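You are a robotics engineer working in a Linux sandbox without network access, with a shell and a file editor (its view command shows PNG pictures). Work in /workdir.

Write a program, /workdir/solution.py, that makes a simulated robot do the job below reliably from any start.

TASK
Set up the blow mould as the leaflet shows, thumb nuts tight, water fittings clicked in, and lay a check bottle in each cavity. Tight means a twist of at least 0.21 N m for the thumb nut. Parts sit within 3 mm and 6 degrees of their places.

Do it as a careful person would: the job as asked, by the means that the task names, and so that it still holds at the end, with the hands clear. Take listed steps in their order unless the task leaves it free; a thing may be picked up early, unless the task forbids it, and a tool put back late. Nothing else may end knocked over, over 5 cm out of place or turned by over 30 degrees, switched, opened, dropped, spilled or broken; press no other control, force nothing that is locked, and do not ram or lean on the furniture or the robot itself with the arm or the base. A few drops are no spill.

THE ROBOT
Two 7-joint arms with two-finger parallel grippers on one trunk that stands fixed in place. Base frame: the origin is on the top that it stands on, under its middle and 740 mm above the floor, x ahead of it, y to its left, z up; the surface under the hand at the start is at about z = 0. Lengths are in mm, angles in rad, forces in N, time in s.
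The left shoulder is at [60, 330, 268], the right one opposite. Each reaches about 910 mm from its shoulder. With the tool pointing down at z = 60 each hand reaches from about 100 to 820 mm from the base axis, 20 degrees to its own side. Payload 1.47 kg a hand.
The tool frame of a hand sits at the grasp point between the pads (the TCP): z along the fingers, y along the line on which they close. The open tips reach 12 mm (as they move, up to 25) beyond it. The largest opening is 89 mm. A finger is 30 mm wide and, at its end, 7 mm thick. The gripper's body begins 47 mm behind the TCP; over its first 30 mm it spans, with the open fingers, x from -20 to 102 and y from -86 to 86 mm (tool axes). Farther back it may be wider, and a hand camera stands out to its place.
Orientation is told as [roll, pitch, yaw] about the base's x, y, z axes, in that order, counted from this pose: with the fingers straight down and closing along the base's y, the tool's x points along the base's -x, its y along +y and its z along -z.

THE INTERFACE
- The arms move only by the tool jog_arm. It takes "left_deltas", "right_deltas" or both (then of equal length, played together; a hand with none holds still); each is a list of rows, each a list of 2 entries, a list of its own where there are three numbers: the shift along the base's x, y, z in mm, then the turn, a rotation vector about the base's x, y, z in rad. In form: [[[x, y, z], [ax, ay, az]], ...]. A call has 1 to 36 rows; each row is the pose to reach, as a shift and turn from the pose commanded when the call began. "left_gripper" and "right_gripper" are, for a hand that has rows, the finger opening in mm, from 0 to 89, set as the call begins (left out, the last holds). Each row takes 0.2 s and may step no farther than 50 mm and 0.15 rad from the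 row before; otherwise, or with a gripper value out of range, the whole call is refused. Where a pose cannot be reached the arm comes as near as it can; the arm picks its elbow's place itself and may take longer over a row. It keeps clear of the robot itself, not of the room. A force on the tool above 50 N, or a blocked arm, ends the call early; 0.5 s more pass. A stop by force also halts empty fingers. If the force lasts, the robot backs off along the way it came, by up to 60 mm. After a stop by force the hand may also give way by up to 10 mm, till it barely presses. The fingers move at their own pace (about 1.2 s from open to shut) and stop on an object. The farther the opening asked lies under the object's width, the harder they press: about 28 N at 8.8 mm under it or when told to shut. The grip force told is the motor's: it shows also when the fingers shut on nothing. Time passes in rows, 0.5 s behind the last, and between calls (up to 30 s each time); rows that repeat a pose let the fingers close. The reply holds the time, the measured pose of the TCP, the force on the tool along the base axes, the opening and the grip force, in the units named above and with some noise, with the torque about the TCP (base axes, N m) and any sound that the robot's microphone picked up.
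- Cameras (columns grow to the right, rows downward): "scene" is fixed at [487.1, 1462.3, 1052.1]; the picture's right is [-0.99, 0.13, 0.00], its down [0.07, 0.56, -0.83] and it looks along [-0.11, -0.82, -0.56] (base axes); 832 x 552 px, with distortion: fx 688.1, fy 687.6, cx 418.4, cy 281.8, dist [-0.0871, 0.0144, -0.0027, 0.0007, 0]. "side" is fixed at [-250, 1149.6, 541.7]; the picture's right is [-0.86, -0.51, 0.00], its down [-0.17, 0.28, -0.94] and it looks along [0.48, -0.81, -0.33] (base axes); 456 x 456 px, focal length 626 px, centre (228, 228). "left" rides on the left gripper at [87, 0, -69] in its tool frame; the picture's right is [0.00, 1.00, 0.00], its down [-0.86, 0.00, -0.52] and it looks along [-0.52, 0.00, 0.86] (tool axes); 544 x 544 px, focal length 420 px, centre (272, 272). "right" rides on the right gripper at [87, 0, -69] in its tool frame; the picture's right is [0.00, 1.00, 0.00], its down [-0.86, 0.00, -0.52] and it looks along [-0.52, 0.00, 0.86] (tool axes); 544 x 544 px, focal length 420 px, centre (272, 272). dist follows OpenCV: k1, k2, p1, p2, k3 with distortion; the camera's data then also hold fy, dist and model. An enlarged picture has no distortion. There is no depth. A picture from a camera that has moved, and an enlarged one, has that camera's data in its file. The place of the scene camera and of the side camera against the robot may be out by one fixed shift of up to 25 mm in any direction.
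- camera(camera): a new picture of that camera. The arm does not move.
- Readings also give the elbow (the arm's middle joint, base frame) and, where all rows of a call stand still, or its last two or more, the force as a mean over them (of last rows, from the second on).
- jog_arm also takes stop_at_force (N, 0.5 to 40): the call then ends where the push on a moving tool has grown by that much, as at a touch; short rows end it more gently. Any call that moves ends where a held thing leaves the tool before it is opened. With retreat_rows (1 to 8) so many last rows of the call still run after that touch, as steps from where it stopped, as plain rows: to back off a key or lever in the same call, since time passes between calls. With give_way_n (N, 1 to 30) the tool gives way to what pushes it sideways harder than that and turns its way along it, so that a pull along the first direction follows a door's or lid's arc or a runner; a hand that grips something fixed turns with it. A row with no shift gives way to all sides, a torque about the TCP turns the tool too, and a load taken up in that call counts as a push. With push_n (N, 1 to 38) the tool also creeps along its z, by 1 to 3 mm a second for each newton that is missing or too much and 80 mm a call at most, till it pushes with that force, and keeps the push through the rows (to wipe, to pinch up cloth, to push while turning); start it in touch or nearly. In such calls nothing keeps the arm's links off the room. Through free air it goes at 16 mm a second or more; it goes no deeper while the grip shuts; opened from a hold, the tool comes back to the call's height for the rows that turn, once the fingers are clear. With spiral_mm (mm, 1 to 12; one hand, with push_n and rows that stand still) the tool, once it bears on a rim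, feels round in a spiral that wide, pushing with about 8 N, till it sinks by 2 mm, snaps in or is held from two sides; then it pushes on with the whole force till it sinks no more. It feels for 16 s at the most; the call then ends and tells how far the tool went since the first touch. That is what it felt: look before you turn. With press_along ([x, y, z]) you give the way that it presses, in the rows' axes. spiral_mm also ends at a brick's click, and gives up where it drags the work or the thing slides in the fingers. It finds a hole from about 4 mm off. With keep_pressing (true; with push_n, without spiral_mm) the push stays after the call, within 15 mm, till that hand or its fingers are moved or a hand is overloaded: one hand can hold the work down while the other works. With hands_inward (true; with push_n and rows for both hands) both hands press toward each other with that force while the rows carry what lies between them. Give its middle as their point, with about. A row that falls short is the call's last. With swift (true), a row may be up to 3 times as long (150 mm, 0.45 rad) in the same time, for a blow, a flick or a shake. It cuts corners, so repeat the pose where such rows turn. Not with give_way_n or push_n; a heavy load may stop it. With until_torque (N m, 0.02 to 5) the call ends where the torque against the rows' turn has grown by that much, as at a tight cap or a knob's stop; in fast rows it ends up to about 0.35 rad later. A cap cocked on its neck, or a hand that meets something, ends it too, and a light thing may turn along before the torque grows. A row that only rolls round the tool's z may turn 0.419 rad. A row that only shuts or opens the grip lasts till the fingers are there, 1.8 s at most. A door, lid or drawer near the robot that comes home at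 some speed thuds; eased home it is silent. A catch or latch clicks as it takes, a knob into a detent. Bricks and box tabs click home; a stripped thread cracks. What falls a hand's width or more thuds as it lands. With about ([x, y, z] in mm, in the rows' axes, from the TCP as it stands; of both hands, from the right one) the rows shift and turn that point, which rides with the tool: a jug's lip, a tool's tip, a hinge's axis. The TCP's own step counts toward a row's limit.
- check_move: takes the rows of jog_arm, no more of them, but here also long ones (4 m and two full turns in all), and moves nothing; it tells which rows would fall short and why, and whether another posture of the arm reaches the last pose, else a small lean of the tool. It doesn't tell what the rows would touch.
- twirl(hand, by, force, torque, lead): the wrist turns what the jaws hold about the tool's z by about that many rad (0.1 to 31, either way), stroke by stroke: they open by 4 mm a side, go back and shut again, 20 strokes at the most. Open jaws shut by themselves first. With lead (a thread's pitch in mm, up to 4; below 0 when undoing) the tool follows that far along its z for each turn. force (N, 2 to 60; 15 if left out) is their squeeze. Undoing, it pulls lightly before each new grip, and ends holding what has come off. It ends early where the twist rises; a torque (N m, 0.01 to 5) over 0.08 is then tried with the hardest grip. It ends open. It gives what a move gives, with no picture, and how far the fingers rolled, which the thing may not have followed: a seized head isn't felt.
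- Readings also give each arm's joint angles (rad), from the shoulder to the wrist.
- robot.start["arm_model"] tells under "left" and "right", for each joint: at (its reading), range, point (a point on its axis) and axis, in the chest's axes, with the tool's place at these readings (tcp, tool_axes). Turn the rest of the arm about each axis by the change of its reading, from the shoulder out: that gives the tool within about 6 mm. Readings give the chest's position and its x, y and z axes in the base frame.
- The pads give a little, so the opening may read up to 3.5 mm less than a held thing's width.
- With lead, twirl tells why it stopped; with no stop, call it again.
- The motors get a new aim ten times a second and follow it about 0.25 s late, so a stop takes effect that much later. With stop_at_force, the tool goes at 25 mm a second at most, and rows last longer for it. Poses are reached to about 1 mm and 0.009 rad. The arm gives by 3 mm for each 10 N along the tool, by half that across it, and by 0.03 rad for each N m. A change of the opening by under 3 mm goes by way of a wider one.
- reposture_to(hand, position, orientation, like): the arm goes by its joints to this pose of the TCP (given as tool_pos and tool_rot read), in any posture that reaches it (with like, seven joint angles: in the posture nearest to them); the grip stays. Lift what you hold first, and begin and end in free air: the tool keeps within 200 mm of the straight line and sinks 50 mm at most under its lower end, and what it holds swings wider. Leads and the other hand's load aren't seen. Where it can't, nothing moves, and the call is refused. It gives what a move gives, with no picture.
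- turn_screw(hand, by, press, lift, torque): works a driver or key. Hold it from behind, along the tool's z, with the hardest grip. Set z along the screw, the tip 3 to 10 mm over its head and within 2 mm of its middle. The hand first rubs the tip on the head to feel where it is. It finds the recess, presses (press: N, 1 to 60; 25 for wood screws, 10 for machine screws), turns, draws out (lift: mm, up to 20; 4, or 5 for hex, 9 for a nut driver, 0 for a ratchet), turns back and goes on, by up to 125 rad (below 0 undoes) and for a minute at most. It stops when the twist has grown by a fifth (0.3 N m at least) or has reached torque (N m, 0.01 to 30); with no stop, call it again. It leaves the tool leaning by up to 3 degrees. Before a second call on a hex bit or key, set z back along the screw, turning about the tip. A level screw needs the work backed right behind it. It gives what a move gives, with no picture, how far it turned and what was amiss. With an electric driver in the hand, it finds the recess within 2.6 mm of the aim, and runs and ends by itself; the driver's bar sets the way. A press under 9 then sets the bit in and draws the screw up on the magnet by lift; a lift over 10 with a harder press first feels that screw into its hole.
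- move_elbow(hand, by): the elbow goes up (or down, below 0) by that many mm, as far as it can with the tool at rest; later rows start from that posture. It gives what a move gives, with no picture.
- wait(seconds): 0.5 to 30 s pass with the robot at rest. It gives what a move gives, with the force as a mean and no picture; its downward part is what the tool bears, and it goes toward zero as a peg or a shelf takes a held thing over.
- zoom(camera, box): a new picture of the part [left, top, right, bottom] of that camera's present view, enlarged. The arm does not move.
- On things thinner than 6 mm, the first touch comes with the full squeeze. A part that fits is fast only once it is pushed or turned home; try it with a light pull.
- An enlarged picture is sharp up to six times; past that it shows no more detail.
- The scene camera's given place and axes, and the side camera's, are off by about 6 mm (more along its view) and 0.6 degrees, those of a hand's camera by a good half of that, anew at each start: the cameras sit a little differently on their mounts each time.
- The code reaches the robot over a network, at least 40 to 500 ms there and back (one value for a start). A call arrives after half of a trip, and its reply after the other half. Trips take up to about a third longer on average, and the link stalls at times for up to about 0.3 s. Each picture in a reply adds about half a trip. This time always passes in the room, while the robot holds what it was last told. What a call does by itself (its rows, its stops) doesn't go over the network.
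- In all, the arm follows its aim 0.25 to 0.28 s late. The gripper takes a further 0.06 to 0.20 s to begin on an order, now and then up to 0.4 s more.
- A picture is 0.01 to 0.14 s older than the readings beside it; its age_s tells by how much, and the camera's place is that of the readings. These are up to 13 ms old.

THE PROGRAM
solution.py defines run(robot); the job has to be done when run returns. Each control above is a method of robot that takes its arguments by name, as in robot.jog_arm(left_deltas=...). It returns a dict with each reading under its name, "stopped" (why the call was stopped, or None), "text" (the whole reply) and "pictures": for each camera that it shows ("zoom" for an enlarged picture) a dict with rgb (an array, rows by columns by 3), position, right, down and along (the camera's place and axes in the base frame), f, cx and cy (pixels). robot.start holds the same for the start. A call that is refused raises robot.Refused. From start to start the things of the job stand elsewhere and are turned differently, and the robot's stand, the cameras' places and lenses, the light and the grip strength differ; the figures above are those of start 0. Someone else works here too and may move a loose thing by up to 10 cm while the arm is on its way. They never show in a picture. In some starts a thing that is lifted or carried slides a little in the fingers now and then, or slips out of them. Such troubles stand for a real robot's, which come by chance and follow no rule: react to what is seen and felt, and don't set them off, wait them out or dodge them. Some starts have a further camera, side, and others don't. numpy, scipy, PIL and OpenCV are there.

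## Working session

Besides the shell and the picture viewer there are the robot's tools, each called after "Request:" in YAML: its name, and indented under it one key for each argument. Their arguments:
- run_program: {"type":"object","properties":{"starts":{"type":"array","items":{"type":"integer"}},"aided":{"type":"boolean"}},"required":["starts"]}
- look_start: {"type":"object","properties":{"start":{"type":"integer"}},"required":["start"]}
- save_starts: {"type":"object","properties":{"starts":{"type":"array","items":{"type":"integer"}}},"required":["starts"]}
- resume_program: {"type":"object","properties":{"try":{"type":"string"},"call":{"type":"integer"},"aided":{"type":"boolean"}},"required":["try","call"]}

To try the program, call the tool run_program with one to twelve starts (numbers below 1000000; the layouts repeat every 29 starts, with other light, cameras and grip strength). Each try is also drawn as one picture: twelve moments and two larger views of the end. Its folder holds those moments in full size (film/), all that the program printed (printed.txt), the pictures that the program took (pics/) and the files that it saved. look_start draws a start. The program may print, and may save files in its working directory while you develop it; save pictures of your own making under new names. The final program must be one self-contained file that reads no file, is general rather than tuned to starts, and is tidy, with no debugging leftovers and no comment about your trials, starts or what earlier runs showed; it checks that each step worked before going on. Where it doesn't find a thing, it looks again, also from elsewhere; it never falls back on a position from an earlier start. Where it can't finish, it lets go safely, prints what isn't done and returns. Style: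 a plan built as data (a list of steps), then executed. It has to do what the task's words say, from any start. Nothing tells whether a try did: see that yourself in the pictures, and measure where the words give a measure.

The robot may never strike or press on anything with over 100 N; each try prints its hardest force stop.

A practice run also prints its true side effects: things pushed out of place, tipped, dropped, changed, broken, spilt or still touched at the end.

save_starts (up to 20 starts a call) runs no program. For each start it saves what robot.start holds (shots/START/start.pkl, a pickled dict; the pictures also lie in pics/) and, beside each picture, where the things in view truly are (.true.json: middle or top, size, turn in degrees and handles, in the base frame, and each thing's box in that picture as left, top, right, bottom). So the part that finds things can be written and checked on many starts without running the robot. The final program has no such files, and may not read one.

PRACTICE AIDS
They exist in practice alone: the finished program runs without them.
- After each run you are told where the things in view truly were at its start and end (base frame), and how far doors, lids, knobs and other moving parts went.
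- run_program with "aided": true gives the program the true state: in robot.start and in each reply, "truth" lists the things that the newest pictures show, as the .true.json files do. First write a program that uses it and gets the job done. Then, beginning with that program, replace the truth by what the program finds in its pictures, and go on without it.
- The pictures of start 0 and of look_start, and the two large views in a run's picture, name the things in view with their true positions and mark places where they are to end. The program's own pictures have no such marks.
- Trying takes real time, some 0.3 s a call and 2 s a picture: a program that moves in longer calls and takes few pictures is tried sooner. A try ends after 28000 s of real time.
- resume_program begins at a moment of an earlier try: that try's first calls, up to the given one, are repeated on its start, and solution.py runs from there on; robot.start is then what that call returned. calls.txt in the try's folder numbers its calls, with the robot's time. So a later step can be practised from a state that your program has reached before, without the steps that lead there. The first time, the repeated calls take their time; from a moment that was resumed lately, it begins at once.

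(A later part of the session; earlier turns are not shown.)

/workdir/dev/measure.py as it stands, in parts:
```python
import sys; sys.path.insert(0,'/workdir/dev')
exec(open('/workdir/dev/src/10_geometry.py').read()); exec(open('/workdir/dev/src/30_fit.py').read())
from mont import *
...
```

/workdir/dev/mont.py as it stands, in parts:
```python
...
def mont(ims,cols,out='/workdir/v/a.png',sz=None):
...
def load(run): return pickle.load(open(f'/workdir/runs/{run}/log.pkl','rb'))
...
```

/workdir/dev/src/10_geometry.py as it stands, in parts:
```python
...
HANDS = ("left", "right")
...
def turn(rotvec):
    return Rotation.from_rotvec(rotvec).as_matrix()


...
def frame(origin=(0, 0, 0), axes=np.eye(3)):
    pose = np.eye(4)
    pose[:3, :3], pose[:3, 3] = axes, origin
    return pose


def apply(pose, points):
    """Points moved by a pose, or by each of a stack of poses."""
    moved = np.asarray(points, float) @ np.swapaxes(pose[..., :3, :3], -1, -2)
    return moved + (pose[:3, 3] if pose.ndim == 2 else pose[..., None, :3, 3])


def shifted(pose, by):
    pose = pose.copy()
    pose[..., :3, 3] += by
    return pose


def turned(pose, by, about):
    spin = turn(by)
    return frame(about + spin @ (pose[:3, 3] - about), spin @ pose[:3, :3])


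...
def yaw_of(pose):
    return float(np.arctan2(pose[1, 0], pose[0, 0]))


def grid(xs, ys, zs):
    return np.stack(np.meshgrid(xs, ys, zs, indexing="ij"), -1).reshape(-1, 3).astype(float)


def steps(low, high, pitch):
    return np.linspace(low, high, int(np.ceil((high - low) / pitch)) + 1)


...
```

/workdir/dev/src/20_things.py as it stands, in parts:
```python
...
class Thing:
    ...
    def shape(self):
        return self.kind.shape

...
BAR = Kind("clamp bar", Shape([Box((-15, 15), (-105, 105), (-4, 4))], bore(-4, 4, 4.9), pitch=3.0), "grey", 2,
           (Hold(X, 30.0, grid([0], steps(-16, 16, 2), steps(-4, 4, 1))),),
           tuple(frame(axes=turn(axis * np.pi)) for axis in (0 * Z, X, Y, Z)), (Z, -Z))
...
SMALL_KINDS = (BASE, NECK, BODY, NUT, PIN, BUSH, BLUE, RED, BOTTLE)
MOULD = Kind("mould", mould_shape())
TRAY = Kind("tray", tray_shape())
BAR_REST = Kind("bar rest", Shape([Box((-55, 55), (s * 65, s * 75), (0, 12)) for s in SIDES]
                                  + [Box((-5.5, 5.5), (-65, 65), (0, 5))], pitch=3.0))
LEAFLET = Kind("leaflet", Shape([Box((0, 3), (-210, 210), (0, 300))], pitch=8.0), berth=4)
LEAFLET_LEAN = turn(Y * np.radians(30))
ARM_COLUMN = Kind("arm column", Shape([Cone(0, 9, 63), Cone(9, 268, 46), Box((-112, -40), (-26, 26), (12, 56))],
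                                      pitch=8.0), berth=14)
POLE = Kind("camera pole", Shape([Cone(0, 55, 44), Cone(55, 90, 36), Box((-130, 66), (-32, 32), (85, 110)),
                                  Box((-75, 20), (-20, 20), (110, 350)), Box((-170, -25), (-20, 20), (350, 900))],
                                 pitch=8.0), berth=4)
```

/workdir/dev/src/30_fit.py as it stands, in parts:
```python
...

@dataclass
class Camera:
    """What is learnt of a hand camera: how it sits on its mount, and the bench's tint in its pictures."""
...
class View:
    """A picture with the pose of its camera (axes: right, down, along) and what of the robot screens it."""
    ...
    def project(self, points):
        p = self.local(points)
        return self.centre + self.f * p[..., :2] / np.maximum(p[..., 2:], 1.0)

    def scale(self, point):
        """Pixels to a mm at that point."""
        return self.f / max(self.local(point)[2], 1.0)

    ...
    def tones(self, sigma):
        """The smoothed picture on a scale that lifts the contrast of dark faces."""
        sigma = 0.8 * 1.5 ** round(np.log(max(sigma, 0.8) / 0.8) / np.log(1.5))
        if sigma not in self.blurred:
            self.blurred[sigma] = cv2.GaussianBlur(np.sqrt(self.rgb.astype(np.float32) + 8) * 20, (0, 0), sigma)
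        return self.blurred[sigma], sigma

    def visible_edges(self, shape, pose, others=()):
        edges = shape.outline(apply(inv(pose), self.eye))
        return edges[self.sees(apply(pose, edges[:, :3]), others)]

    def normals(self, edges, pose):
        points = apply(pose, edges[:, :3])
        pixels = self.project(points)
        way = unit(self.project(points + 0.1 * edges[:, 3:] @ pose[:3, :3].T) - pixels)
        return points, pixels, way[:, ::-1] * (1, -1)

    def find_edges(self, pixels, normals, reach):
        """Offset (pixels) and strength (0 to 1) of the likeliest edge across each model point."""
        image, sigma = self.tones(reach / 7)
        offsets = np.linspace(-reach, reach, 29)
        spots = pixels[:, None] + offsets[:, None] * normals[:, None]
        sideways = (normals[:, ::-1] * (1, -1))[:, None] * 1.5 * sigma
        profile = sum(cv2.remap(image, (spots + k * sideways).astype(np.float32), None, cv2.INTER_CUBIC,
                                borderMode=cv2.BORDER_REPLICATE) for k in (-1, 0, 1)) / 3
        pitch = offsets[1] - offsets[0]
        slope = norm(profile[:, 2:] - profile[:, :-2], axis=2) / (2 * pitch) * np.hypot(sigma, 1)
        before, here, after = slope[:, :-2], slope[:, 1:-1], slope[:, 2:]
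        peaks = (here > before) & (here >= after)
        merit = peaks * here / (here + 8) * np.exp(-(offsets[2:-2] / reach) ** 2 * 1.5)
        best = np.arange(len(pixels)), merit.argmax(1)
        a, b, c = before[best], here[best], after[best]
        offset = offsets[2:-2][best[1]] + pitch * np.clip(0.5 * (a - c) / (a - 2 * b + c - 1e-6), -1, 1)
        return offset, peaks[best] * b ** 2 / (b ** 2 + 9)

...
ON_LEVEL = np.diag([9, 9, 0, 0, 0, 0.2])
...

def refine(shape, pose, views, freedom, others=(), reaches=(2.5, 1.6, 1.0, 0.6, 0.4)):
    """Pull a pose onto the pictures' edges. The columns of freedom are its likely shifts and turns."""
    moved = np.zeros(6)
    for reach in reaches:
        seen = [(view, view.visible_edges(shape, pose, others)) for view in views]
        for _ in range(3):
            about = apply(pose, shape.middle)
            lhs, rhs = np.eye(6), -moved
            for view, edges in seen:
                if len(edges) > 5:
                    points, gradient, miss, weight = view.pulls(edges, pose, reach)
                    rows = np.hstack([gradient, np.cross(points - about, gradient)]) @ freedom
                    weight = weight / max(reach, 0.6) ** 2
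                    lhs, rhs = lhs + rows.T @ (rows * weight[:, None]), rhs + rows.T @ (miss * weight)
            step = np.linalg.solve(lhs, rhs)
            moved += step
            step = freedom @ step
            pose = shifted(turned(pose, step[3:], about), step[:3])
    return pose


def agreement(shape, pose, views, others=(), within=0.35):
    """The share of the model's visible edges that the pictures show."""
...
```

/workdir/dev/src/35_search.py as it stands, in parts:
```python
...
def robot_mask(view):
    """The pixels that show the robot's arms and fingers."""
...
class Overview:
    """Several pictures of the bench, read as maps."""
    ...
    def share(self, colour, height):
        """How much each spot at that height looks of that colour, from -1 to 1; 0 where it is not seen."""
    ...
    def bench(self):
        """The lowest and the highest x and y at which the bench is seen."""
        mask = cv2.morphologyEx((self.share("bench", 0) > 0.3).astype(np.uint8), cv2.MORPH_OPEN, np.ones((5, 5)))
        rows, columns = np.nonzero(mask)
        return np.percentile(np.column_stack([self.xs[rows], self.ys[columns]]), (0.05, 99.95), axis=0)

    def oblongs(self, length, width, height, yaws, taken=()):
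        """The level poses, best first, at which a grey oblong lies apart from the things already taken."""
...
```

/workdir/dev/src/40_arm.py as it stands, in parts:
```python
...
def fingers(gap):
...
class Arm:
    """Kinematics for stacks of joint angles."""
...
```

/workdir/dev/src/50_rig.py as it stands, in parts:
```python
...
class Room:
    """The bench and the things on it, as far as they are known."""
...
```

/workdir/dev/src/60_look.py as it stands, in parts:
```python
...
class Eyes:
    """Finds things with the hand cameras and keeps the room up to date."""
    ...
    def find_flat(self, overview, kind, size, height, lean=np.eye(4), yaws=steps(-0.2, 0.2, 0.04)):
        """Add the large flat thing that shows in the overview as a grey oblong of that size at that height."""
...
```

```bash
cd /workdir && cat dev/src/40_arm.py dev/src/50_rig.py
```

```text
# ---------------------------------------------------------------- the arms' build

HAND_DOWN = np.diag([-1.0, 1.0, -1.0])
CAMERA = frame((87, 0, -69), np.array([[0, 1, 0], [-0.8551, 0, -0.5185], [-0.5185, 0, 0.8551]]).T)
FOCAL, PIXELS = 420.0, 544
PAD_HALF_WIDTH, PAD_LENGTH, WIDEST = 15.5, 38.0, 89.0
SWIVELS = np.array([0, 0.5, -0.5, 1.0, -1.0, 1.5, -1.5])

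# The links of the right arm with all joints at zero: joint, radius, and a path from the base's axis.
LINKS = ((1, 50, [(0, 0, 268), (0, 95, 268), (0, 85, 330), (0, 0, 430)]),
         (2, 47, [(0, 0, 460), (52, 0, 561)]),
         (3, 45, [(52, -75, 561), (-25, 0, 680)]),
         (4, 45, [(-25, 0, 720), (-25, -45, 830), (-25, -55, 903), (-25, 25, 903)]),
         (5, 40, [(-25, 0, 903), (-101, 0, 895), (-101, 0, 985)]))


def tip(gap):
    """How far the finger tips reach beyond the TCP."""
    return np.sqrt(55 ** 2 - (gap / 2 - 9) ** 2) - 30


@functools.cache
def fingers(gap):
    y, z = gap / 2, tip(gap)
    return Kind("fingers", Shape([box for s in SIDES for box in (
        Box((-PAD_HALF_WIDTH, PAD_HALF_WIDTH), (s * y, s * (y + 7)), (z - 40, z)),
        Box((-8, 8), (s * y, s * (y + 12.5)), (z - 40, z - 8)),
        Box((-13, 13), (s * (y + 1), s * (y + 17)), (z - 54, z - 38)),
        Box((-13, 13), (s * (y + 17), s * (y + 30)), (z - 75, z - 48)),
        Box((-13, 13), (s * (y + 30), s * max(y + 43, 52)), (z - 85, z - 58)))], pitch=3.0))


PALM = Shape([Box((-20, 32), (-52, 52), (-100, -46)), Box((-35, 38), (-52, 52), (-155, -100)),
              Box((76, 112), (-13, 13), (-98, -65)), Box((38, 90), (-10, 10), (-128, -92)),
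              Box((-56, -32), (-15, 15), (-118, -82))], pitch=8.0)
PALM_BALLS = np.array([(5, -25, -75, 31), (5, 25, -75, 31), (0, -20, -125, 39), (0, 20, -125, 39),
                       (94, 0, -82, 23), (60, 0, -108, 15), (-42, 0, -100, 20), (0, 0, -15, 22)], float)


class Arm:
    """Kinematics for stacks of joint angles."""

    def __init__(self, start, hand):
        model = start["arm_model"][hand]
        chest = np.array(start["chest position"])
        self.limits, self.points, self.axes = np.array(model["range"]), model["point"] + chest, unit(model["axis"])
        self.tool = frame(model["tcp"] + chest, turn(rotvec(np.transpose(model["tool_axes"]))))
        links, self.tool = self.links(-np.array(model["at"]))
        self.points, self.axes = self.joints(links)
        self.base = self.points[0] * (1, 1, 0)
        self.mirror = np.where(np.arange(7) % 2, 1, np.sign(self.axes[0, 2]))
        balls = [(joint, radius, a + t * (np.subtract(b, a))) for joint, radius, path in LINKS
                 for a, b in zip(path, path[1:]) for t in steps(0, 1, 45 / norm(np.subtract(b, a)))]
        self.ball_joints = np.array([b[0] for b in balls] + [6] * len(PALM_BALLS))
        self.ball_radii = np.array([b[1] for b in balls] + list(PALM_BALLS[:, 3]))
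        self.ball_points = np.vstack([self.base + np.array([b[2] for b in balls]) * (1, self.mirror[0], 1),
                                      apply(self.tool, PALM_BALLS[:, :3])])
        apart = self.ball_joints - self.ball_joints[:, None]
        self.ball_pairs = np.nonzero((apart >= 3) | ((apart == 2) & (self.ball_joints[:, None] == 4)))

    def links(self, q):
        """How each link is moved from where it is with all joints at zero, and the tool's pose."""
        moves = np.zeros((*q.shape, 4, 4))
        spins = turn((q[..., None] * self.axes).reshape(-1, 3)).reshape(*q.shape, 3, 3)
        moves[..., :3, :3], moves[..., 3, 3] = spins, 1
        moves[..., :3, 3] = self.points - (spins @ self.points[..., None])[..., 0]
        for i in range(1, 7):
            moves[..., i, :, :] = moves[..., i - 1, :, :] @ moves[..., i, :, :]
        return moves, moves[..., 6, :, :] @ self.tool

    def joints(self, links):
        spins = links[..., :3, :3]
        return (spins @ self.points[..., None])[..., 0] + links[..., :3, 3], (spins @ self.axes[..., None])[..., 0]

    def pose(self, q):
        return self.links(q)[1]

    def balls(self, q):
        """The centres of the balls that stand for the arm and the hand."""
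        links = self.links(q)[0][..., self.ball_joints, :, :]
        return (links[..., :3, :3] @ self.ball_points[..., None])[..., 0] + links[..., :3, 3]

    def own_clearance(self, balls):
        a, b = self.ball_pairs
        return (norm(balls[..., a, :] - balls[..., b, :], axis=-1) - self.ball_radii[a] - self.ball_radii[b]).min(-1)

    def solve(self, poses, q):
        """Joint angles for the poses, found from q with its third angle kept, and which of them are usable."""
        q, free = q.copy(), [0, 1, 3, 4, 5, 6]
        active = np.arange(len(q))
        for _ in range(30):
            links, tools = self.links(q[active])
            miss = np.hstack([(poses[active, :3, 3] - tools[:, :3, 3]) / 300,
                              rotvec(poses[active, :3, :3] @ tools[:, :3, :3].transpose(0, 2, 1))])
            points, axes = self.joints(links)
            rows = np.concatenate([np.cross(axes, tools[:, None, :3, 3] - points) / 300, axes], -1)[:, free]
            step = np.linalg.solve(rows @ rows.transpose(0, 2, 1) + 1e-3 * np.eye(6), rows @ miss[..., None])[..., 0]
            q[active[:, None], free] += step / np.maximum(1, abs(step).max(1, keepdims=True) / 0.5)
            active = active[norm(miss, axis=1) > 2e-3]
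            if not len(active):
                break
        q[:, [0, 4, 6]] = (q[:, [0, 4, 6]] + np.pi) % (2 * np.pi) - np.pi
        usable = ((q > self.limits[:, 0] + 0.06) & (q < self.limits[:, 1] - 0.06)).all(1) & (q[:, 3] > 0.6)
        usable[active] = False
        return q, usable

    def seeds(self, poses, swivel):
        """Joint angles from which to solve: elbow up, the arm turned toward the wrist."""
        wrist = poses[:, :3, 3] - 247 * poses[:, :3, 2] - self.base
        azimuth = np.arctan2(wrist[:, 1], wrist[:, 0])
        q = np.tile([0, -0.1, swivel, 1.9, 0, 1.3, 0], (len(poses), 1))
        q[:, 0] = azimuth - swivel
        left = rotvec(self.pose(q * self.mirror)[:, :3, :3].transpose(0, 2, 1) @ poses[:, :3, :3])
        q[:, 6] = left[:, 2]
        return q * self.mirror
# ---------------------------------------------------------------- the room and the robot in it

WALL = 770.0
CRUISE = 75.0       # on its way the hand stays above this height, and so above any loose part


class Room:
    """The bench and the things on it, as far as they are known."""

    def __init__(self, arms):
        self.things = [Thing(ARM_COLUMN, frame(arm.base)) for arm in arms] + [Thing(POLE, frame())]

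    def all_of(self, *kinds):
        return [thing for thing in self.things if thing.kind in kinds]

    def besides(self, *some):
        return [thing for thing in self.things if thing not in some]

    def distance(self, points, ignore=(), reach=20.0):
        """How far each point is from the nearest thing, up to reach."""
        flat = points.reshape(-1, 3)
        x, y, z = flat.T.copy()
        d = np.minimum(np.minimum(z, WALL - x), reach)
        for thing in self.besides(*ignore):
            corners, margin = apply(thing.pose, thing.shape.corners), reach + thing.kind.berth
            low, high = corners.min(0) - margin, corners.max(0) + margin
            near = np.flatnonzero((z < high[2]) & (y > low[1]) & (y < high[1]) & (x > low[0]) & (x < high[0]))
            if len(near):
                to_thing = thing.shape.bulk_distance(apply(inv(thing.pose), flat[near]))
                d[near] = np.minimum(d[near], to_thing - thing.kind.berth)
        return d.reshape(points.shape[:-1])

    def touch(self, thing):
        """The gap between a thing and the rest, below zero where they overlap."""
        skin = apply(thing.pose, thing.shape.skin)
        near = [other for other in self.besides(thing)
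                if norm(other.middle - thing.middle) < other.shape.radius + thing.shape.radius + 10]
        return min([skin[:, 2].min()] + [o.shape.distance(apply(inv(o.pose), skin)).min() for o in near])


class Rig:
    """The robot. One hand works at a time while the other is parked."""

    def __init__(self, robot):
        self.robot, self.reading = robot, robot.start
        self.arms = {hand: Arm(robot.start, hand) for hand in HANDS}
        self.cameras = {hand: Camera(np.eye(4)) for hand in HANDS}
        self.aims = {hand: self.tool(hand) for hand in HANDS}
        self.room = Room(self.arms.values())
        self.parking = {}
        for hand, side in zip(HANDS, SIDES):
            self.parking[hand] = self.arms[hand].mirror * (side * 1.4, -0.2, 0, 1.8, 0, 1.5, 0)
        self.parked, self.hand = set(), HANDS[0]
        self.held, self.grasp, self.held_gap = None, None, 0.0

    # ---- readings

    def tool(self, hand=None):
        hand = hand or self.hand
        axes = Rotation.from_euler("xyz", self.reading[f"{hand}_tool_rot"]).as_matrix() @ HAND_DOWN
        return frame(self.reading[f"{hand}_tool_pos"], axes)

    def joints(self, hand=None):
        return np.array(self.reading[f"{hand or self.hand}_joint angles"])

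    @property
    def gap(self):
        return self.reading[f"{self.hand}_finger_gap"]

    @property
    def force(self):
        return np.array(self.reading[f"{self.hand}_contact_force"])

    @property
    def aim(self):
        return self.aims[self.hand]

    # ---- single calls

    def command(self, name, aim, **arguments):
        """Make a call that should leave the working hand at aim."""
        try:
            self.reading = getattr(self.robot, name)(**arguments)
        except self.robot.Refused as refusal:
            raise Trouble(f"{name} was refused: {refusal}") from refusal
        fell_short = self.reading["stopped"] or "out of reach" in self.reading["text"]
        self.aims[self.hand] = self.tool() if fell_short or aim is None else aim
        if self.held:
            self.held.pose = self.tool() @ inv(self.grasp)
            if self.gap < self.held_gap - 4:
                thing, self.held = self.held, None
                raise Lost(thing, "slipped out of the fingers")
        return self.reading

    def rows(self, pose, pace):
        shift, spin = pose[:3, 3] - self.aim[:3, 3], rotvec(pose[:3, :3] @ self.aim[:3, :3].T)
        count = int(np.clip(np.ceil(max(norm(shift) / pace, norm(spin) / 0.12)), 1, 36))
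        return {f"{self.hand}_deltas": [[(shift * k / count).tolist(), (spin * k / count).tolist()]
                                        for k in range(1, count + 1)]}

    def glide(self, pose, pace=25.0, **options):
        """Move in a straight line by pace mm a row. Tells whether the move ran to its end."""
        reply = self.command("jog_arm", pose, **self.rows(pose, pace), **options)
        return not reply["stopped"] and "out of reach" not in reply["text"]

    def can_glide(self, pose):
        return "fall short" not in self.robot.check_move(**self.rows(pose, 25.0))["text"]

    def stand(self, rows, aim=None, **options):
        """Rows that stand still."""
        return self.command("jog_arm", aim, **{f"{self.hand}_deltas": [[[0, 0, 0], [0, 0, 0]]] * rows}, **options)

    def jaws(self, gap):
        self.stand(1, self.aim, **{f"{self.hand}_gripper": float(np.clip(gap, 0, WIDEST))})

    def view(self, point=None, half=None):
        """A picture from the working hand, enlarged to half mm around a point if one is given."""
        camera = self.cameras[self.hand]
        if point is None:
            picture = self.robot.camera(camera=self.hand)["pictures"][self.hand]
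        else:
            p = apply(inv(self.tool() @ CAMERA @ camera.correction), point)
            size = int(np.clip(2 * FOCAL * half / p[2], PIXELS / 6, PIXELS))
            corner = np.clip(PIXELS / 2 + FOCAL * p[:2] / p[2] - size / 2, 0, PIXELS - size).astype(int)
            picture = self.robot.zoom(camera=self.hand, box=[*corner.tolist(), *(corner + size).tolist()])
            picture = picture["pictures"]["zoom"]
        balls = [ball for hand, arm in self.arms.items()
                 for ball, joint in zip(zip(arm.balls(self.joints(hand)), arm.ball_radii), arm.ball_joints)
                 if joint < 4 or hand != self.hand]
        return View(picture, camera, [Thing(fingers(round(self.gap)), self.tool())], balls)

    # ---- clearances

    def arm_clearance(self, hand, q):
        """The room that the links have, for a stack of postures, with the other arm parked."""
        arm, other = self.arms[hand], HANDS[hand == "left"]
        balls, outer = arm.balls(q), (arm.ball_joints >= 3) & (arm.ball_joints <= 5)
        to_room = self.room.distance(balls[:, outer], reach=75) - arm.ball_radii[outer]
        parked = self.arms[other].balls(self.parking[other])
        to_other = norm(balls[:, :, None] - parked, axis=-1) - arm.ball_radii[:, None] - arm.ball_radii
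        return np.minimum.reduce([arm.own_clearance(balls), to_room.min(1) - 5, to_other.min((1, 2)) - 15])

    def hand_clearance(self, poses, gap, ignore=()):
        """The room that the hand has, for a stack of poses."""
        to_fingers = self.room.distance(apply(poses, fingers(round(gap)).shape.skin), ignore)
        to_palm = self.room.distance(apply(poses, PALM.skin), ignore) - 3
        return np.minimum(to_fingers.min(1), to_palm.min(1))

    def postures(self, hand, *stations):
        """For each run through the stations (stacks of poses): the posture at the first, and a cost of the run."""
        arm, count = self.arms[hand], len(stations[0])
        best, costs = np.zeros((count, 7)), np.full(count, np.inf)
        for swivel in SWIVELS:
            wanted = np.flatnonzero(costs > abs(swivel))
            q, first = arm.seeds(stations[0][wanted], swivel), None
            cost = np.full(len(wanted), abs(swivel))
            for poses in stations:
                last, (q, usable) = q, arm.solve(poses[wanted], q)
                usable &= first is None or abs(q - last).max(1) < 1.0
                room = np.full(len(q), -np.inf)
                room[usable] = self.arm_clearance(hand, q[usable])
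                to_stop = np.minimum(q - arm.limits[:, 0], arm.limits[:, 1] - q).min(1)
                cost += np.where(room < 2, np.inf, np.maximum(0, 1 - room / 25))
                cost += 2 * np.maximum(0, 0.3 - to_stop) + np.maximum(0, 1.0 - q[:, 3])
                first = q if first is None else first
            better = cost < costs[wanted]
            best[wanted[better]], costs[wanted[better]] = first[better], cost[better]
        return best, costs

    # ---- travelling

    def load(self):
        """Points of the working hand and of what it holds, in the tool's frame."""
        points = [fingers(round(self.gap)).shape.skin[::3], PALM.skin]
        if self.held:
            points.append(apply(inv(self.grasp), self.held.shape.skin))
        return np.vstack(points)

    def leeway(self, q):
        points = apply(self.arms[self.hand].pose(q), self.load())
        to_room = self.room.distance(points, [self.held], 25).min(1)
        return np.minimum.reduce([to_room, points[..., 2].min(1) - CRUISE + 15, self.arm_clearance(self.hand, q) + 5])

    def route(self, goal):
        """Postures from here to the goal, as low as will do, between which the joints may move evenly."""
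        arm, ends = self.arms[self.hand], np.array([self.joints(), goal])
        needed = min(15, self.leeway(ends).min() - 2)
        middle = np.where(np.isin(np.arange(7), (0, 6)), ends.mean(0), abs(self.parking[self.hand]) * (0, -1, 0, 1, 0, 1, 0))
        for detour, lift in itertools.product(([], [middle]), (0, 25, 60, 110, 180, 260)):
            raised, usable = arm.solve(shifted(arm.pose(ends), Z * lift), ends)
            raised = np.where(usable[:, None] & (abs(raised - ends) < 1.5).all(1, keepdims=True), raised, ends)
            way = [ends[0], raised[0], *detour, raised[1], ends[1]]
            legs = [(a, b) for a, b in zip(way, way[1:]) if abs(a - b).max() > 0.005] or [ends]
            if all(self.leeway(np.linspace(a, b, 2 + int(abs(a - b).max() / 0.06))).min() > needed for a, b in legs):
                return [q for a, b in legs for q in np.linspace(a, b, 2 + int(abs(a - b)[:6].max() / 1.1))[1:]]
        raise Trouble("the arm finds no clear way")

    def travel(self, hand, goal, pose=None):
        """Bring a hand to a posture, after parking the other. With pose, the tool ends exactly there."""
        other = HANDS[hand == "left"]
        if other not in self.parked:
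            self.hand = other
            self.follow(self.route(self.parking[other]))
            self.parked.add(other)
        self.hand = hand
        self.parked.discard(hand)
        self.follow(self.route(goal), pose)

    def follow(self, route, last_pose=None):
        for q in route:
            pose = last_pose if q is route[-1] and last_pose is not None else self.arms[self.hand].pose(q)
            angles = Rotation.from_matrix(pose[:3, :3] @ HAND_DOWN).as_euler("xyz")
            reply = self.command("reposture_to", pose, hand=self.hand, position=pose[:3, 3].tolist(),
                                 orientation=angles.tolist(), like=q.tolist())
            if reply["stopped"]:
                raise Trouble(f"the arm was stopped on its way: {reply['stopped']}")
```

```bash
cd /workdir && cat dev/src/60_look.py dev/x_log.py dev/x_survey.py dev/lib.py dev/gt.py dev/build.py
```

```text
# ---------------------------------------------------------------- looking about

def looking_poses(point, distances, leans, yaws):
    """Tool poses whose camera looks at a point, leaning from the vertical by each of the leans."""
    poses = []
    for distance, lean, yaw in itertools.product(distances, leans, yaws):
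        camera = frame(axes=turn(Z * yaw) @ turn(Y * (0.545 - lean)) @ HAND_DOWN) @ frame(axes=CAMERA[:3, :3])
        poses.append(shifted(camera, point - distance * camera[:3, 2]) @ inv(CAMERA))
    return np.array(poses)


class Eyes:
    """Finds things with the hand cameras and keeps the room up to date."""

    def __init__(self, rig):
        self.rig, self.room, self.bench, self.mould = rig, rig.room, None, None

    def go_look(self, poses, costs, hands=HANDS):
        """Bring a hand to the best of some looking poses that it can reach."""
        rig, options = self.rig, []
        clear = (rig.hand_clearance(poses, WIDEST) > 14) & (apply(poses, PALM.skin)[..., 2].min(1) > CRUISE + 60)
        for hand in hands:
            postures, strain = rig.postures(hand, poses)
            way = abs(postures - rig.joints(hand)).max(1)
            total = np.where(clear, costs + 0.5 * strain + 0.08 * way + 0.5 * (hand != rig.hand), np.inf)
            options += [(total[i], hand, postures[i]) for i in np.flatnonzero(np.isfinite(total))]
        for _, hand, posture in sorted(options, key=lambda option: option[0])[:6]:
            with contextlib.suppress(Trouble):
                rig.travel(hand, posture)
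                if rig.gap < WIDEST - 3:
                    rig.jaws(WIDEST)
                return
        raise Trouble("no hand gets to a place from which to look")

    def look_at(self, point, half, earlier=(), ignore=(), hands=HANDS, distance=320):
        """A picture of half mm around a point, from a side that the earlier views did not have."""
        poses = looking_poses(point, [distance], (0.25, 0.545, 0.8), circle(12))
        eyes = (poses @ CAMERA)[:, :3, 3]
        marks = point + 8 * sphere(8)
        seen = in_sight(np.tile(marks, (len(eyes), 1)), np.repeat(eyes, len(marks), 0), self.room.besides(*ignore))
        costs = 4 * (1 - seen.reshape(len(eyes), -1).mean(1)) + 0.6 * abs(np.arccos(unit(eyes - point)[:, 2]) - 0.55)
        for view in earlier:
            costs += 3 * np.maximum(0, 0.8 - np.arccos(np.clip(unit(eyes - point) @ unit(view.eye - point), -1, 1)))
        self.go_look(poses, costs, hands)
        return self.rig.view(point, half)

    def look_down(self, x, y, height=500.0, yaw=0.0):
        """A wide picture of the bench around a spot."""
        leans, yaws = (0, 0.2, 0.4), yaw + np.array([0, 0.3, -0.3, 0.7, -0.7, 1.5, -1.5, np.pi])
        costs = np.add.outer(4 * np.array(leans), 1.5 * abs(yaws - yaw)).ravel()
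        self.go_look(looking_poses(np.array([x, y, 0.0]), [height], leans, yaws), costs,
                     [HANDS[y < 0]] if self.mould is None else HANDS)
        return self.rig.view()

    def find_flat(self, overview, kind, size, height, lean=np.eye(4), yaws=steps(-0.2, 0.2, 0.04)):
        """Add the large flat thing that shows in the overview as a grey oblong of that size at that height."""
        for spot in overview.oblongs(*size, height, yaws, self.room.all_of(MOULD, TRAY, BAR)):
            fits = []
            for half_turns in range(2 if kind in (MOULD, TRAY) else 1):
                pose = refine(kind.shape, spot @ frame(axes=turn(Z * np.pi * half_turns)) @ lean, overview.views,
                              ON_LEVEL, self.room.things, (16, 9, 5, 3))
                fits.append((agreement(kind.shape, pose, overview.views, self.room.things, 2.5), pose))
            score, pose = max(fits, key=lambda fit: fit[0])
            if score > 0.55:
                self.room.things.append(Thing(kind, pose))
                return self.room.things[-1]
        return None

    def calibrate(self):
        """Fit the mould's pose and the mounts of both cameras to pictures of the mould."""
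        mould, cameras, views = self.mould, list(self.rig.cameras.values()), []
        for hand, side in zip(HANDS[::-1], SIDES[::-1]):
            point = apply(mould.pose, (0, side * 40, MOULD_TOP + 10))
            for _ in range(3):
                own = [view for view in views if view.camera is self.rig.cameras[hand]]
                views.append(self.look_at(point, 200, own, hands=[hand], distance=270))
        for reach in (7, 5, 3, 2, 1.2, 0.8, 0.8):
            seen = [(view, view.visible_edges(mould.shape, mould.pose)) for view in views]
            for _ in range(2):
                lhs, rhs = np.diag([0.01, 0.01, 10] + 2 * ([0.01] * 3 + [10] * 3)), np.zeros(15)
                for view, edges in seen:
                    points, gradient, miss, weight = view.pulls(edges, mould.pose, reach)
                    rows, first = np.zeros((len(points), 15)), 3 + 6 * (view.camera is cameras[1])
                    rows[:, :2], rows[:, 2] = gradient[:, :2], np.cross(points - mould.pose[:3, 3], gradient)[:, 2]
                    local = gradient @ view.pose[:3, :3]
                    rows[:, first:first + 6] = -np.hstack([local, np.cross(view.local(points), local)])
                    lhs, rhs = lhs + rows.T @ (rows * weight[:, None]), rhs + rows.T @ (miss * weight)
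                step = np.linalg.solve(lhs, rhs)
                mould.pose = shifted(turned(mould.pose, Z * step[2], mould.pose[:3, 3]), (*step[:2], 0))
                for camera, part in zip(cameras, step[3:].reshape(2, 6)):
                    camera.correction = camera.correction @ frame(part[:3], turn(part[3:]))
        if min(agreement(mould.shape, mould.pose, [view]) for view in views) < 0.5:
            raise Trouble("the cameras do not agree on the mould")

    def survey(self):
        """Find the mould, calibrate the cameras on it, and find everything else."""
        views = [self.look_down(290, y) for y in (-130, 130)]
        for view in views:
            view.camera.tint = bench_tint([view])
        for more in ((), (-380, 380), (0,)):
            views += [self.look_down(330, y) for y in more]
            self.mould = self.find_flat(Overview(views), MOULD, (200, 300), MOULD_TOP)
            if self.mould:
                break
        else:
            raise Trouble("the mould is not to be seen")
        middle = self.mould.pose[1, 3]
        views += [self.look_down(310, middle + y) for y in (500, 250, 0, -250, -500)]
        for camera in self.rig.cameras.values():
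            camera.tint = bench_tint([view for view in views if view.camera is camera])
        overview = Overview(views)
        self.bench = overview.bench()
        self.find_flat(overview, LEAFLET, (60, 420), 20, frame((-40, 0, 0), LEAFLET_LEAN))
        self.calibrate()
        tray = self.find_flat(overview, TRAY, (240, 210), 18)
        bars = [self.find_flat(overview, BAR, (30, 210), 20, frame(Z * 16)) for _ in range(BAR.count)]
        if all(bars):
            rest = frame((bars[0].middle + bars[1].middle) * (0.5, 0.5, 0), bars[0].pose[:3, :3])
            self.room.things.append(Thing(BAR_REST, refine(BAR_REST.shape, rest, views, ON_LEVEL, bars, (5, 3, 2))))
        for y in (-40, 40) if tray else ():
            self.inspect([BOTTLE], apply(tray.pose, (73, y, 42)))
        self.gather(views)

    def missing(self):
        return [kind for kind in (*SMALL_KINDS, BAR) if len(self.room.all_of(kind)) < kind.count]

    def inspect(self, kinds, point):
        """Look at a point from two sides, and add the thing that is there."""
        half, views = 28 + max(kind.shape.radius for kind in kinds), []
        for _ in range(2):
            views.append(self.look_at(point, half, views))
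        thing = identify(kinds, point, views, self.room)
        if thing:
            self.room.things.append(thing)
        return thing

    def gather(self, views):
        """Inspect what the views show besides the known things, until no part is missing."""
        masks, duds = [unexplained(view, self.room, self.bench) for view in views], []
        for colour in masks[0]:
            while len(duds) < 12:
                kinds = [kind for kind in self.missing() if kind.colour.replace("clear", "grey") == colour]
                leads = [(area, view, pixel) for view, mask in zip(views, masks)
                         for area, pixel in blobs(view, mask[colour]) if area > 40]
                leads = [(area, self.aim_point(view, pixel)) for area, view, pixel in leads]
                leads = [lead for lead in leads if all(norm(lead[1] - dud) > 25 for dud in duds)]
                if not kinds or not leads:
                    break
                point = max(leads, key=lambda lead: min(lead[0], 2500))[1]
                thing = None
                with contextlib.suppress(Trouble):
                    thing = self.inspect(kinds, point)
                if thing is None:
                    duds.append(point)
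                for view, mask in zip(views, masks) if thing else ():
                    covered = view.silhouette([thing], 4)
                    for layer in mask.values():
                        layer &= ~covered

    def aim_point(self, view, pixel):
        """Where on a pixel's ray a small thing would be, lying on what is there."""
        points = view.on_level(np.tile(pixel, (40, 1)), np.linspace(100, 0, 40)[:, None])
        below = points - Z * 17
        return points[np.argmax(self.room.distance(below, self.room.all_of(ARM_COLUMN, POLE, LEAFLET)) < 0)]
# dev logging hooks
import pickle,time
np.set_printoptions(precision=2,suppress=True,linewidth=200)
LOG={'views':[],'ident':[]}; T0=time.time()
def _slim(v): return dict(rgb=v.rgb,given=v.given,f=v.f,centre=v.centre,hand=v.hand,tool=v.screens[0].pose,gap=v.gap,balls=v.balls)
_view=Rig.view
def _v(self,*a,**k):
    v=_view(self,*a,**k); v.hand=self.hand; v.gap=self.gap; v.n=len(LOG['views']); d=_slim(v); d['rgb']=cv2.imencode('.png',v.rgb)[1]; LOG['views'].append(d); return v
Rig.view=_v
_identify=identify
def identify(kinds,point,views,room):
    t=time.time(); th=_identify(kinds,point,views,room)
    LOG['ident'].append(dict(kinds=[k.name for k in kinds],point=point,views=[v.n for v in views],room=[(x.kind.name,x.pose) for x in room.things],got=th and (th.kind.name,th.pose)))
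    print('  identify#%d'%(len(LOG['ident'])-1),[k.name.split()[-1 if k.name.startswith(('guide','thumb','check','clamp')) else 0] for k in kinds],point.round(),'->',th and '%s %s tilt %.0f merit %.2f'%(th.kind.name,th.middle.round(1),np.degrees(angle(th.pose[:3,:3]@th.kind.rests[0],Z)),merit(th,views,room)),'%.1fs'%(time.time()-t)); return th
def save(rig):
    LOG['room']=[(x.kind.name,x.pose) for x in rig.room.things]; LOG['cameras']={h:(c.correction,c.tint) for h,c in rig.cameras.items()}; LOG['start']={k:rig.robot.start[k] for k in('arm_model','chest position')}
    pickle.dump(LOG,open('log.pkl','wb'))
exec(open('/workdir/dev/x_log.py').read())
def run(robot):
    rig=Rig(robot); eyes=Eyes(rig)
    try: eyes.survey(); LOG['bench']=eyes.bench
    finally: save(rig)
    for h,c in rig.cameras.items(): print(h,c.correction[:3,3],rotvec(c.correction[:3,:3])*1000,c.tint)
    print([(t.kind.name,t.pose[:3,3].round(1).tolist(),round(yaw_of(t.pose),3)) for t in rig.room.all_of(MOULD,TRAY,LEAFLET,BAR,BAR_REST)],eyes.bench.ravel())
    print(' '*600); print('missing',[k.name for k in eyes.missing()],'views',len(LOG['views']),'real %.0f'%(time.time()-T0))
import sys,time,pickle,glob; sys.path.insert(0,'/workdir/dev')
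for _f in sorted(glob.glob('/workdir/dev/src/*.py')): exec(compile(open(_f).read(),_f,'exec'))
from mont import mont,load
np.set_printoptions(precision=2,suppress=True,linewidth=200)
CORR0={'left':frame([-.64,-3.15,7.04],turn(np.array([1.24,.68,6.39])*1e-3)),'right':frame([-.79,1.54,0],turn(np.array([-.16,.39,-.19])*1e-3))}
def bright(view,s=1): return cv2.resize((255*(view.rgb/255.)**.7).astype(np.uint8),None,fx=s,fy=s)
def draw(view,shape,pose,im=None,col=(0,255,0),others=(),s=1):
    if im is None: im=bright(view,s)
    e=view.visible_edges(shape,pose,others)
    for u in view.project(apply(pose,e[:,:3])): cv2.circle(im,tuple(((u+.5)*s-.5).round().astype(int).tolist()),1,col,-1)
    return im
def startpkl(s): return pickle.load(open(f'/workdir/shots/{s}/start.pkl','rb'))
# rough true poses per layout (from saved truth), for offline checks
from truth import truth as _truth
KN={k.name:k for k in (*SMALL_KINDS,BAR)}
def gt(l): return [(KN[t['name']],np.array(t['centre']),t) for t in _truth(l) if t['name'] in KN]
import glob,sys
def source(): return '\n\n'.join(open(f).read().rstrip('\n')+'\n' for f in sorted(glob.glob('/workdir/dev/src/*.py')))
if __name__=='__main__':
    s=source()
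    if len(sys.argv)>1: s+="\nexec(open('/workdir/dev/%s').read())\n"%sys.argv[1]
    open('/workdir/solution.py','w').write(s); print(len(s.split('\n')),'lines')
```

```bash
cd /workdir && cat >> dev/lib.py <<'E'
ALLK={k.name:k for k in (*SMALL_KINDS,BAR,MOULD,TRAY,BAR_REST,LEAFLET,ARM_COLUMN,POLE)}
class Log:
    def __init__(s,path):
        if not path.endswith('.pkl'): path=glob.glob('/workdir/runs/%s*'%path)[0]+'/log.pkl'
        s.L=L=pickle.load(open(path,'rb')); s.cams={h:Camera(*c) for h,c in L['cameras'].items()}; s._v={}
        s.arms={h:Arm(L['start'],h) for h in HANDS}
    def view(s,n):
        if n not in s._v:
            d=s.L['views'][n]; g=d['given']
            pic=dict(right=g[:3,0],down=g[:3,1],along=g[:3,2],position=g[:3,3],f=d['f'],cx=d['centre'][0]+.5,cy=d['centre'][1]+.5,rgb=cv2.imdecode(d['rgb'],1))
            s._v[n]=View(pic,s.cams[d['hand']],[Thing(fingers(round(d['gap'])),d['tool'])],d['balls'])
        return s._v[n]
    def room(s,lst=None):
        r=Room(s.arms.values()); r.things=[Thing(ALLK[n],p.copy()) for n,p in (s.L['room'] if lst is None else lst)]; return r
E
cat dev/mont.py; cat > /tmp/t.py <<'E'
exec(open('/workdir/dev/lib.py').read())
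g=Log('018'); n=len(g.L['views']); print(n,g.L['cameras'])
V=[g.view(i) for i in range(n)]
ims=[]
for v in V:
    im=v.rgb.copy(); m=robot_mask(v); im[m]=im[m]//2+np.array([100,0,0],np.uint8); ims.append(im)
ov=Overview(V[:2]); s=ov.share('grey',40); ims.append(cv2.resize(np.dstack([((s+1)*127).astype(np.uint8)]*3),(544,544)))
for sp in ov.oblongs(200,300,40,steps(-.2,.2,.04)):
    for ht in (0,1):
        p=refine(MOULD.shape,sp@frame(axes=turn(Z*np.pi*ht)),V[:2],ON_LEVEL,(),(16,9,5,3)); print(sp[:3,3],p[:3,3],yaw_of(p),agreement(MOULD.shape,p,V[:2],(),2.5))
mont(ims,3,'/workdir/v/a.png')
E
python3 /tmp/t.py
```

```text
import cv2,numpy as np,pickle,sys
def mont(ims,cols,out='/workdir/v/a.png',sz=None):
    ims=[np.ascontiguousarray(i) for i in ims]
    if sz: ims=[cv2.resize(i,sz if isinstance(sz,tuple) else (sz,sz),interpolation=cv2.INTER_AREA) for i in ims]
    H=max(i.shape[0] for i in ims);W=max(i.shape[1] for i in ims)
    rows=-(-len(ims)//cols); o=np.zeros((rows*H,cols*W,3),np.uint8)
    for k,i in enumerate(ims):
        if i.ndim==2: i=np.dstack([i]*3)
        o[k//cols*H:k//cols*H+i.shape[0],k%cols*W:k%cols*W+i.shape[1]]=i
    cv2.imwrite(out,o[:,:,::-1])
def load(run): return pickle.load(open(f'/workdir/runs/{run}/log.pkl','rb'))
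if __name__=='__main__':
    L=load(sys.argv[1]); a,b,c=map(int,sys.argv[2:5]); sz=int(sys.argv[5]) if len(sys.argv)>5 else None
    mont([p['rgb'] for p in L[a:b]],c,sz=sz)
5 {'left': (array([[1., 0., 0., 0.],
       [0., 1., 0., 0.],
       [0., 0., 1., 0.],
       [0., 0., 0., 1.]]), array([ 0.16, -0.24], dtype=float32)), 'right': (array([[1., 0., 0., 0.],
       [0., 1., 0., 0.],
       [0., 0., 1., 0.],
       [0., 0., 0., 1.]]), array([ 0.15, -0.19], dtype=float32))}
[306.  66.   0.] [306.43  59.48   0.  ] -0.014678662603522985 0.37518129066435696
[306.  66.   0.] [307.82  60.32   0.  ] -3.140703125780577 0.34419952278841043
[ 291. -267.    0.] [ 292.89 -267.92    0.  ] 0.004212343240080708 0.3280711726423879
[ 291. -267.    0.] [ 292.97 -267.61    0.  ] -3.1390451778802864 0.33205725292640037
[591. 114.   0.] [588.91 112.17   0.  ] -0.012967671995552293 0.2886263680688698
[591. 114.   0.] [588.93 112.28   0.  ] 3.1246879016141205 0.30512869163726125
[  18. -393.    0.] [  11.   -394.57    0.  ] -0.2280192203633008 0.21304970727769607
[  18. -393.    0.] [  11.5 -394.6    0. ] 2.9227730418120617 0.25330042720630647
[ 18. 396.   0.] [ 16.4  393.35  -0.  ] 0.20329972888314018 0.2284820463776181
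[ 18. 396.   0.] [ 13.02 394.54   0.  ] -2.9147509459878247 0.27377274215379915
```

View /workdir/v/a.png

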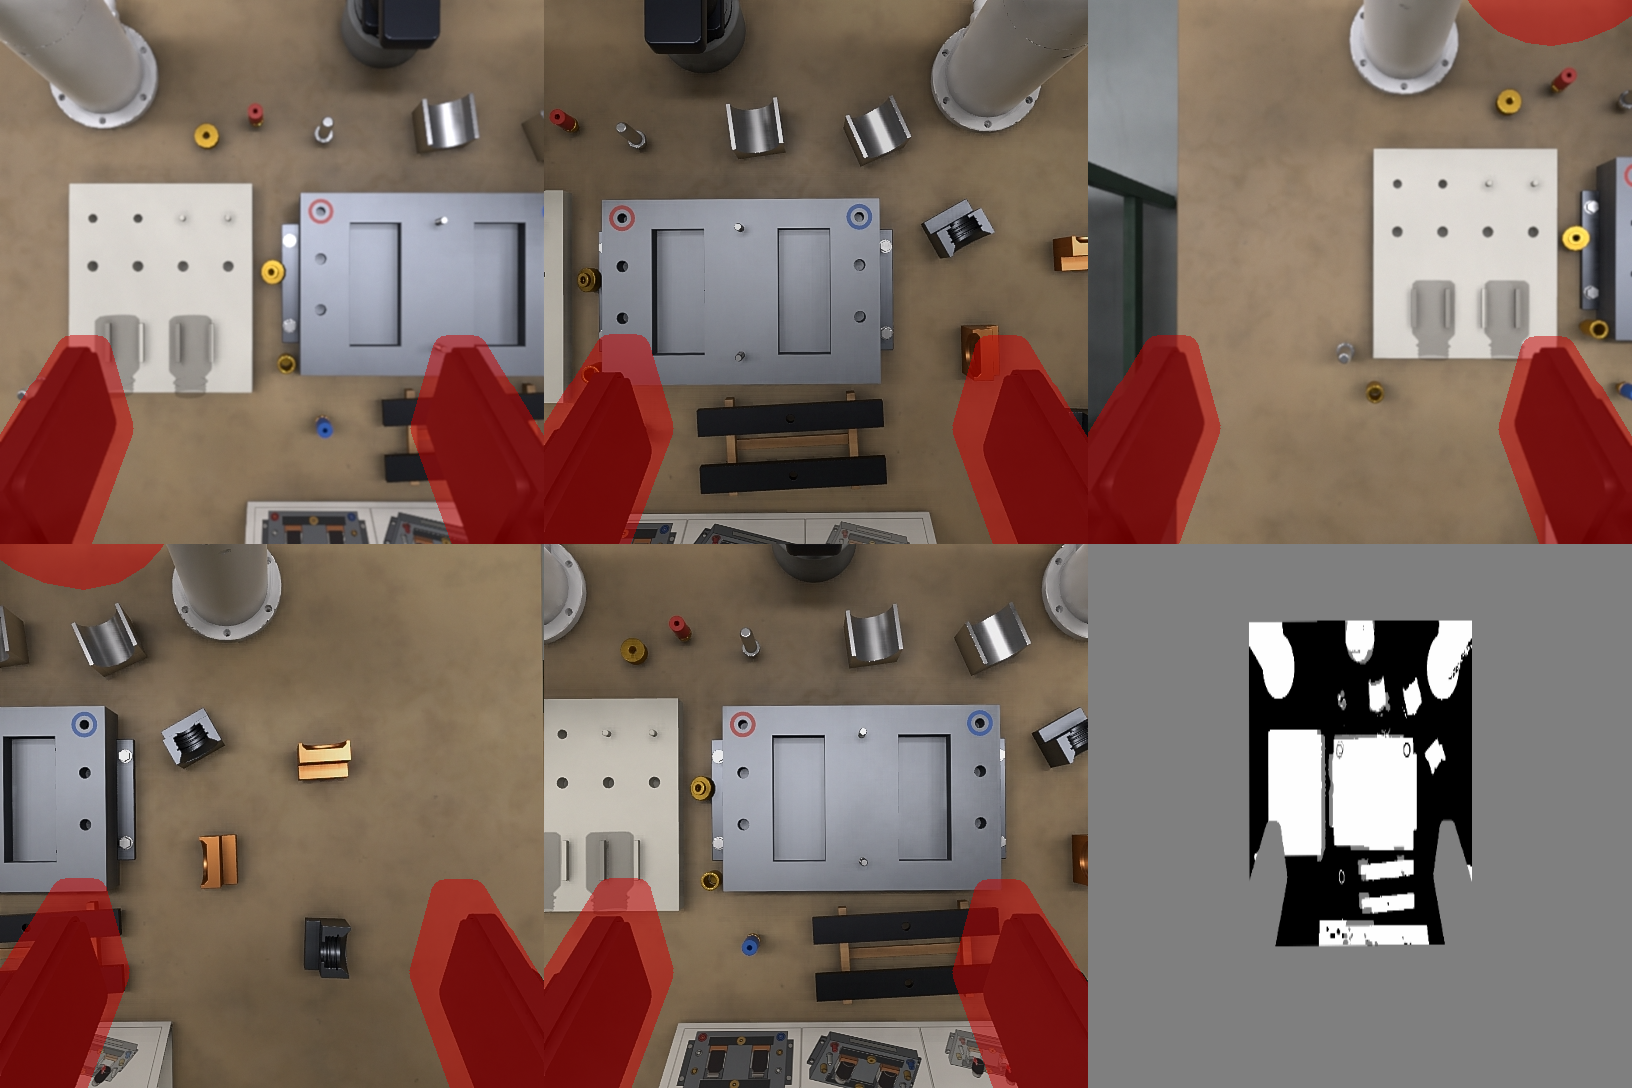

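```bash
cd /workdir && python3 - <<'E'
import re
p='dev/src/30_fit.py'; s=open(p).read()
s=s.replace('''def refine(shape, pose, views''','''def scan(shape, pose, candidates, views, slack, others=()):
    """That one of a stack of candidates near a pose whose edges the views show best, to within slack mm."""
    scores = np.zeros(len(candidates))
    for view in views:
        edges = view.visible_edges(shape, pose, others)
        edges = edges[::1 + len(edges) // 400]
        if len(edges):
            image, sigma = view.tones(slack * view.scale(apply(pose, shape.middle)))
            pixels, across = view.project(apply(candidates, edges[:, :3])), sigma * view.normals(edges, pose)[2]
            step = norm(sample(image, pixels + across) - sample(image, pixels - across), axis=-1)
            scores += (step / (step + 8)).sum(1)
    return candidates[scores.argmax()]


def refine(shape, pose, views''')
s=s.replace('''@dataclass
class Camera:''','''def sample(image, pixels):
    return cv2.remap(image, pixels.astype(np.float32), None, cv2.INTER_CUBIC, borderMode=cv2.BORDER_REPLICATE)


@dataclass
class Camera:''')
s=s.replace('''        profile = sum(cv2.remap(image, (spots + k * sideways).astype(np.float32), None, cv2.INTER_CUBIC,
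                                borderMode=cv2.BORDER_REPLICATE) for k in (-1, 0, 1)) / 3''','''        profile = sum(sample(image, spots + k * sideways) for k in (-1, 0, 1)) / 3''')
open(p,'w').write(s)
p='dev/src/60_look.py'; s=open(p).read()
old=s[s.index("            fits = []\n"):s.index("            score, pose = max(fits")]
new='''            fits, views, others = [], overview.views, self.room.things
            for half_turns in range(2 if kind in (MOULD, TRAY) else 1):
                pose = spot @ frame(axes=turn(Z * np.pi * half_turns)) @ lean
                near = [shifted(turned(pose, Z * t, spot[:3, 3]), shift) for t in (-0.04, 0, 0.04)
                        for shift in grid(steps(-16, 16, 4), steps(-24, 24, 4), [0])]
                pose = scan(kind.shape, pose, np.array(near), views, 2.5, others)
                pose = refine(kind.shape, pose, views, ON_LEVEL, others, (6, 4, 3))
                fits.append((agreement(kind.shape, pose, views, others, 2.5), pose))
'''
s=s.replace(old,new); open(p,'w').write(s)
E
cat > /tmp/t.py <<'E'
exec(open('/workdir/dev/lib.py').read())
g=Log('018'); n=len(g.L['views'])
V=[g.view(i) for i in range(n)]
class R: pass
r=R(); r.room=g.room(); e=Eyes(r)
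_ag=agreement
def agreement(shape,pose,*a,**k):
    s=_ag(shape,pose,*a,**k); print('   ',pose[:3,3],'%.3f %.2f'%(yaw_of(pose),s)); return s
t=time.time(); m=e.find_flat(Overview(V[:2]),MOULD,(200,300),40); print(time.time()-t)
ov=Overview(V); print(ov.bench())
e.find_flat(ov, LEAFLET, (60, 420), 20, frame((-40, 0, 0), LEAFLET_LEAN)); print(time.time()-t)
e.find_flat(ov, TRAY, (240, 210), 18); print(time.time()-t)
for i in range(2): e.find_flat(ov, BAR, (30, 210), 20, frame(Z * 16)); print(time.time()-t)
E
python3 /tmp/t.py
```

```text
    [306.11  50.64   0.  ] -0.012 0.72
    [305.92  50.79   0.  ] 3.131 0.65
0.8815085887908936
[[ -36. -597.]
 [ 654.  702.]]
    [552.01  52.07   0.  ] 0.043 0.41
    [543.53 137.26   0.  ] 0.028 0.39
    [ 191.26 -154.62    0.  ] -0.049 0.45
    [541.58  21.7    0.  ] -0.029 0.37
    [ 190.04 -198.88    0.  ] -0.048 0.34
2.0278666019439697
    [ 308.46 -258.74    0.  ] 0.001 0.74
    [ 308.57 -258.4     0.  ] -3.139 0.49
3.159404993057251
    [519.99 106.62  16.  ] 0.045 0.71
3.483985185623169
    [455.05 103.1   16.  ] 0.049 0.74
3.859449625015259
```

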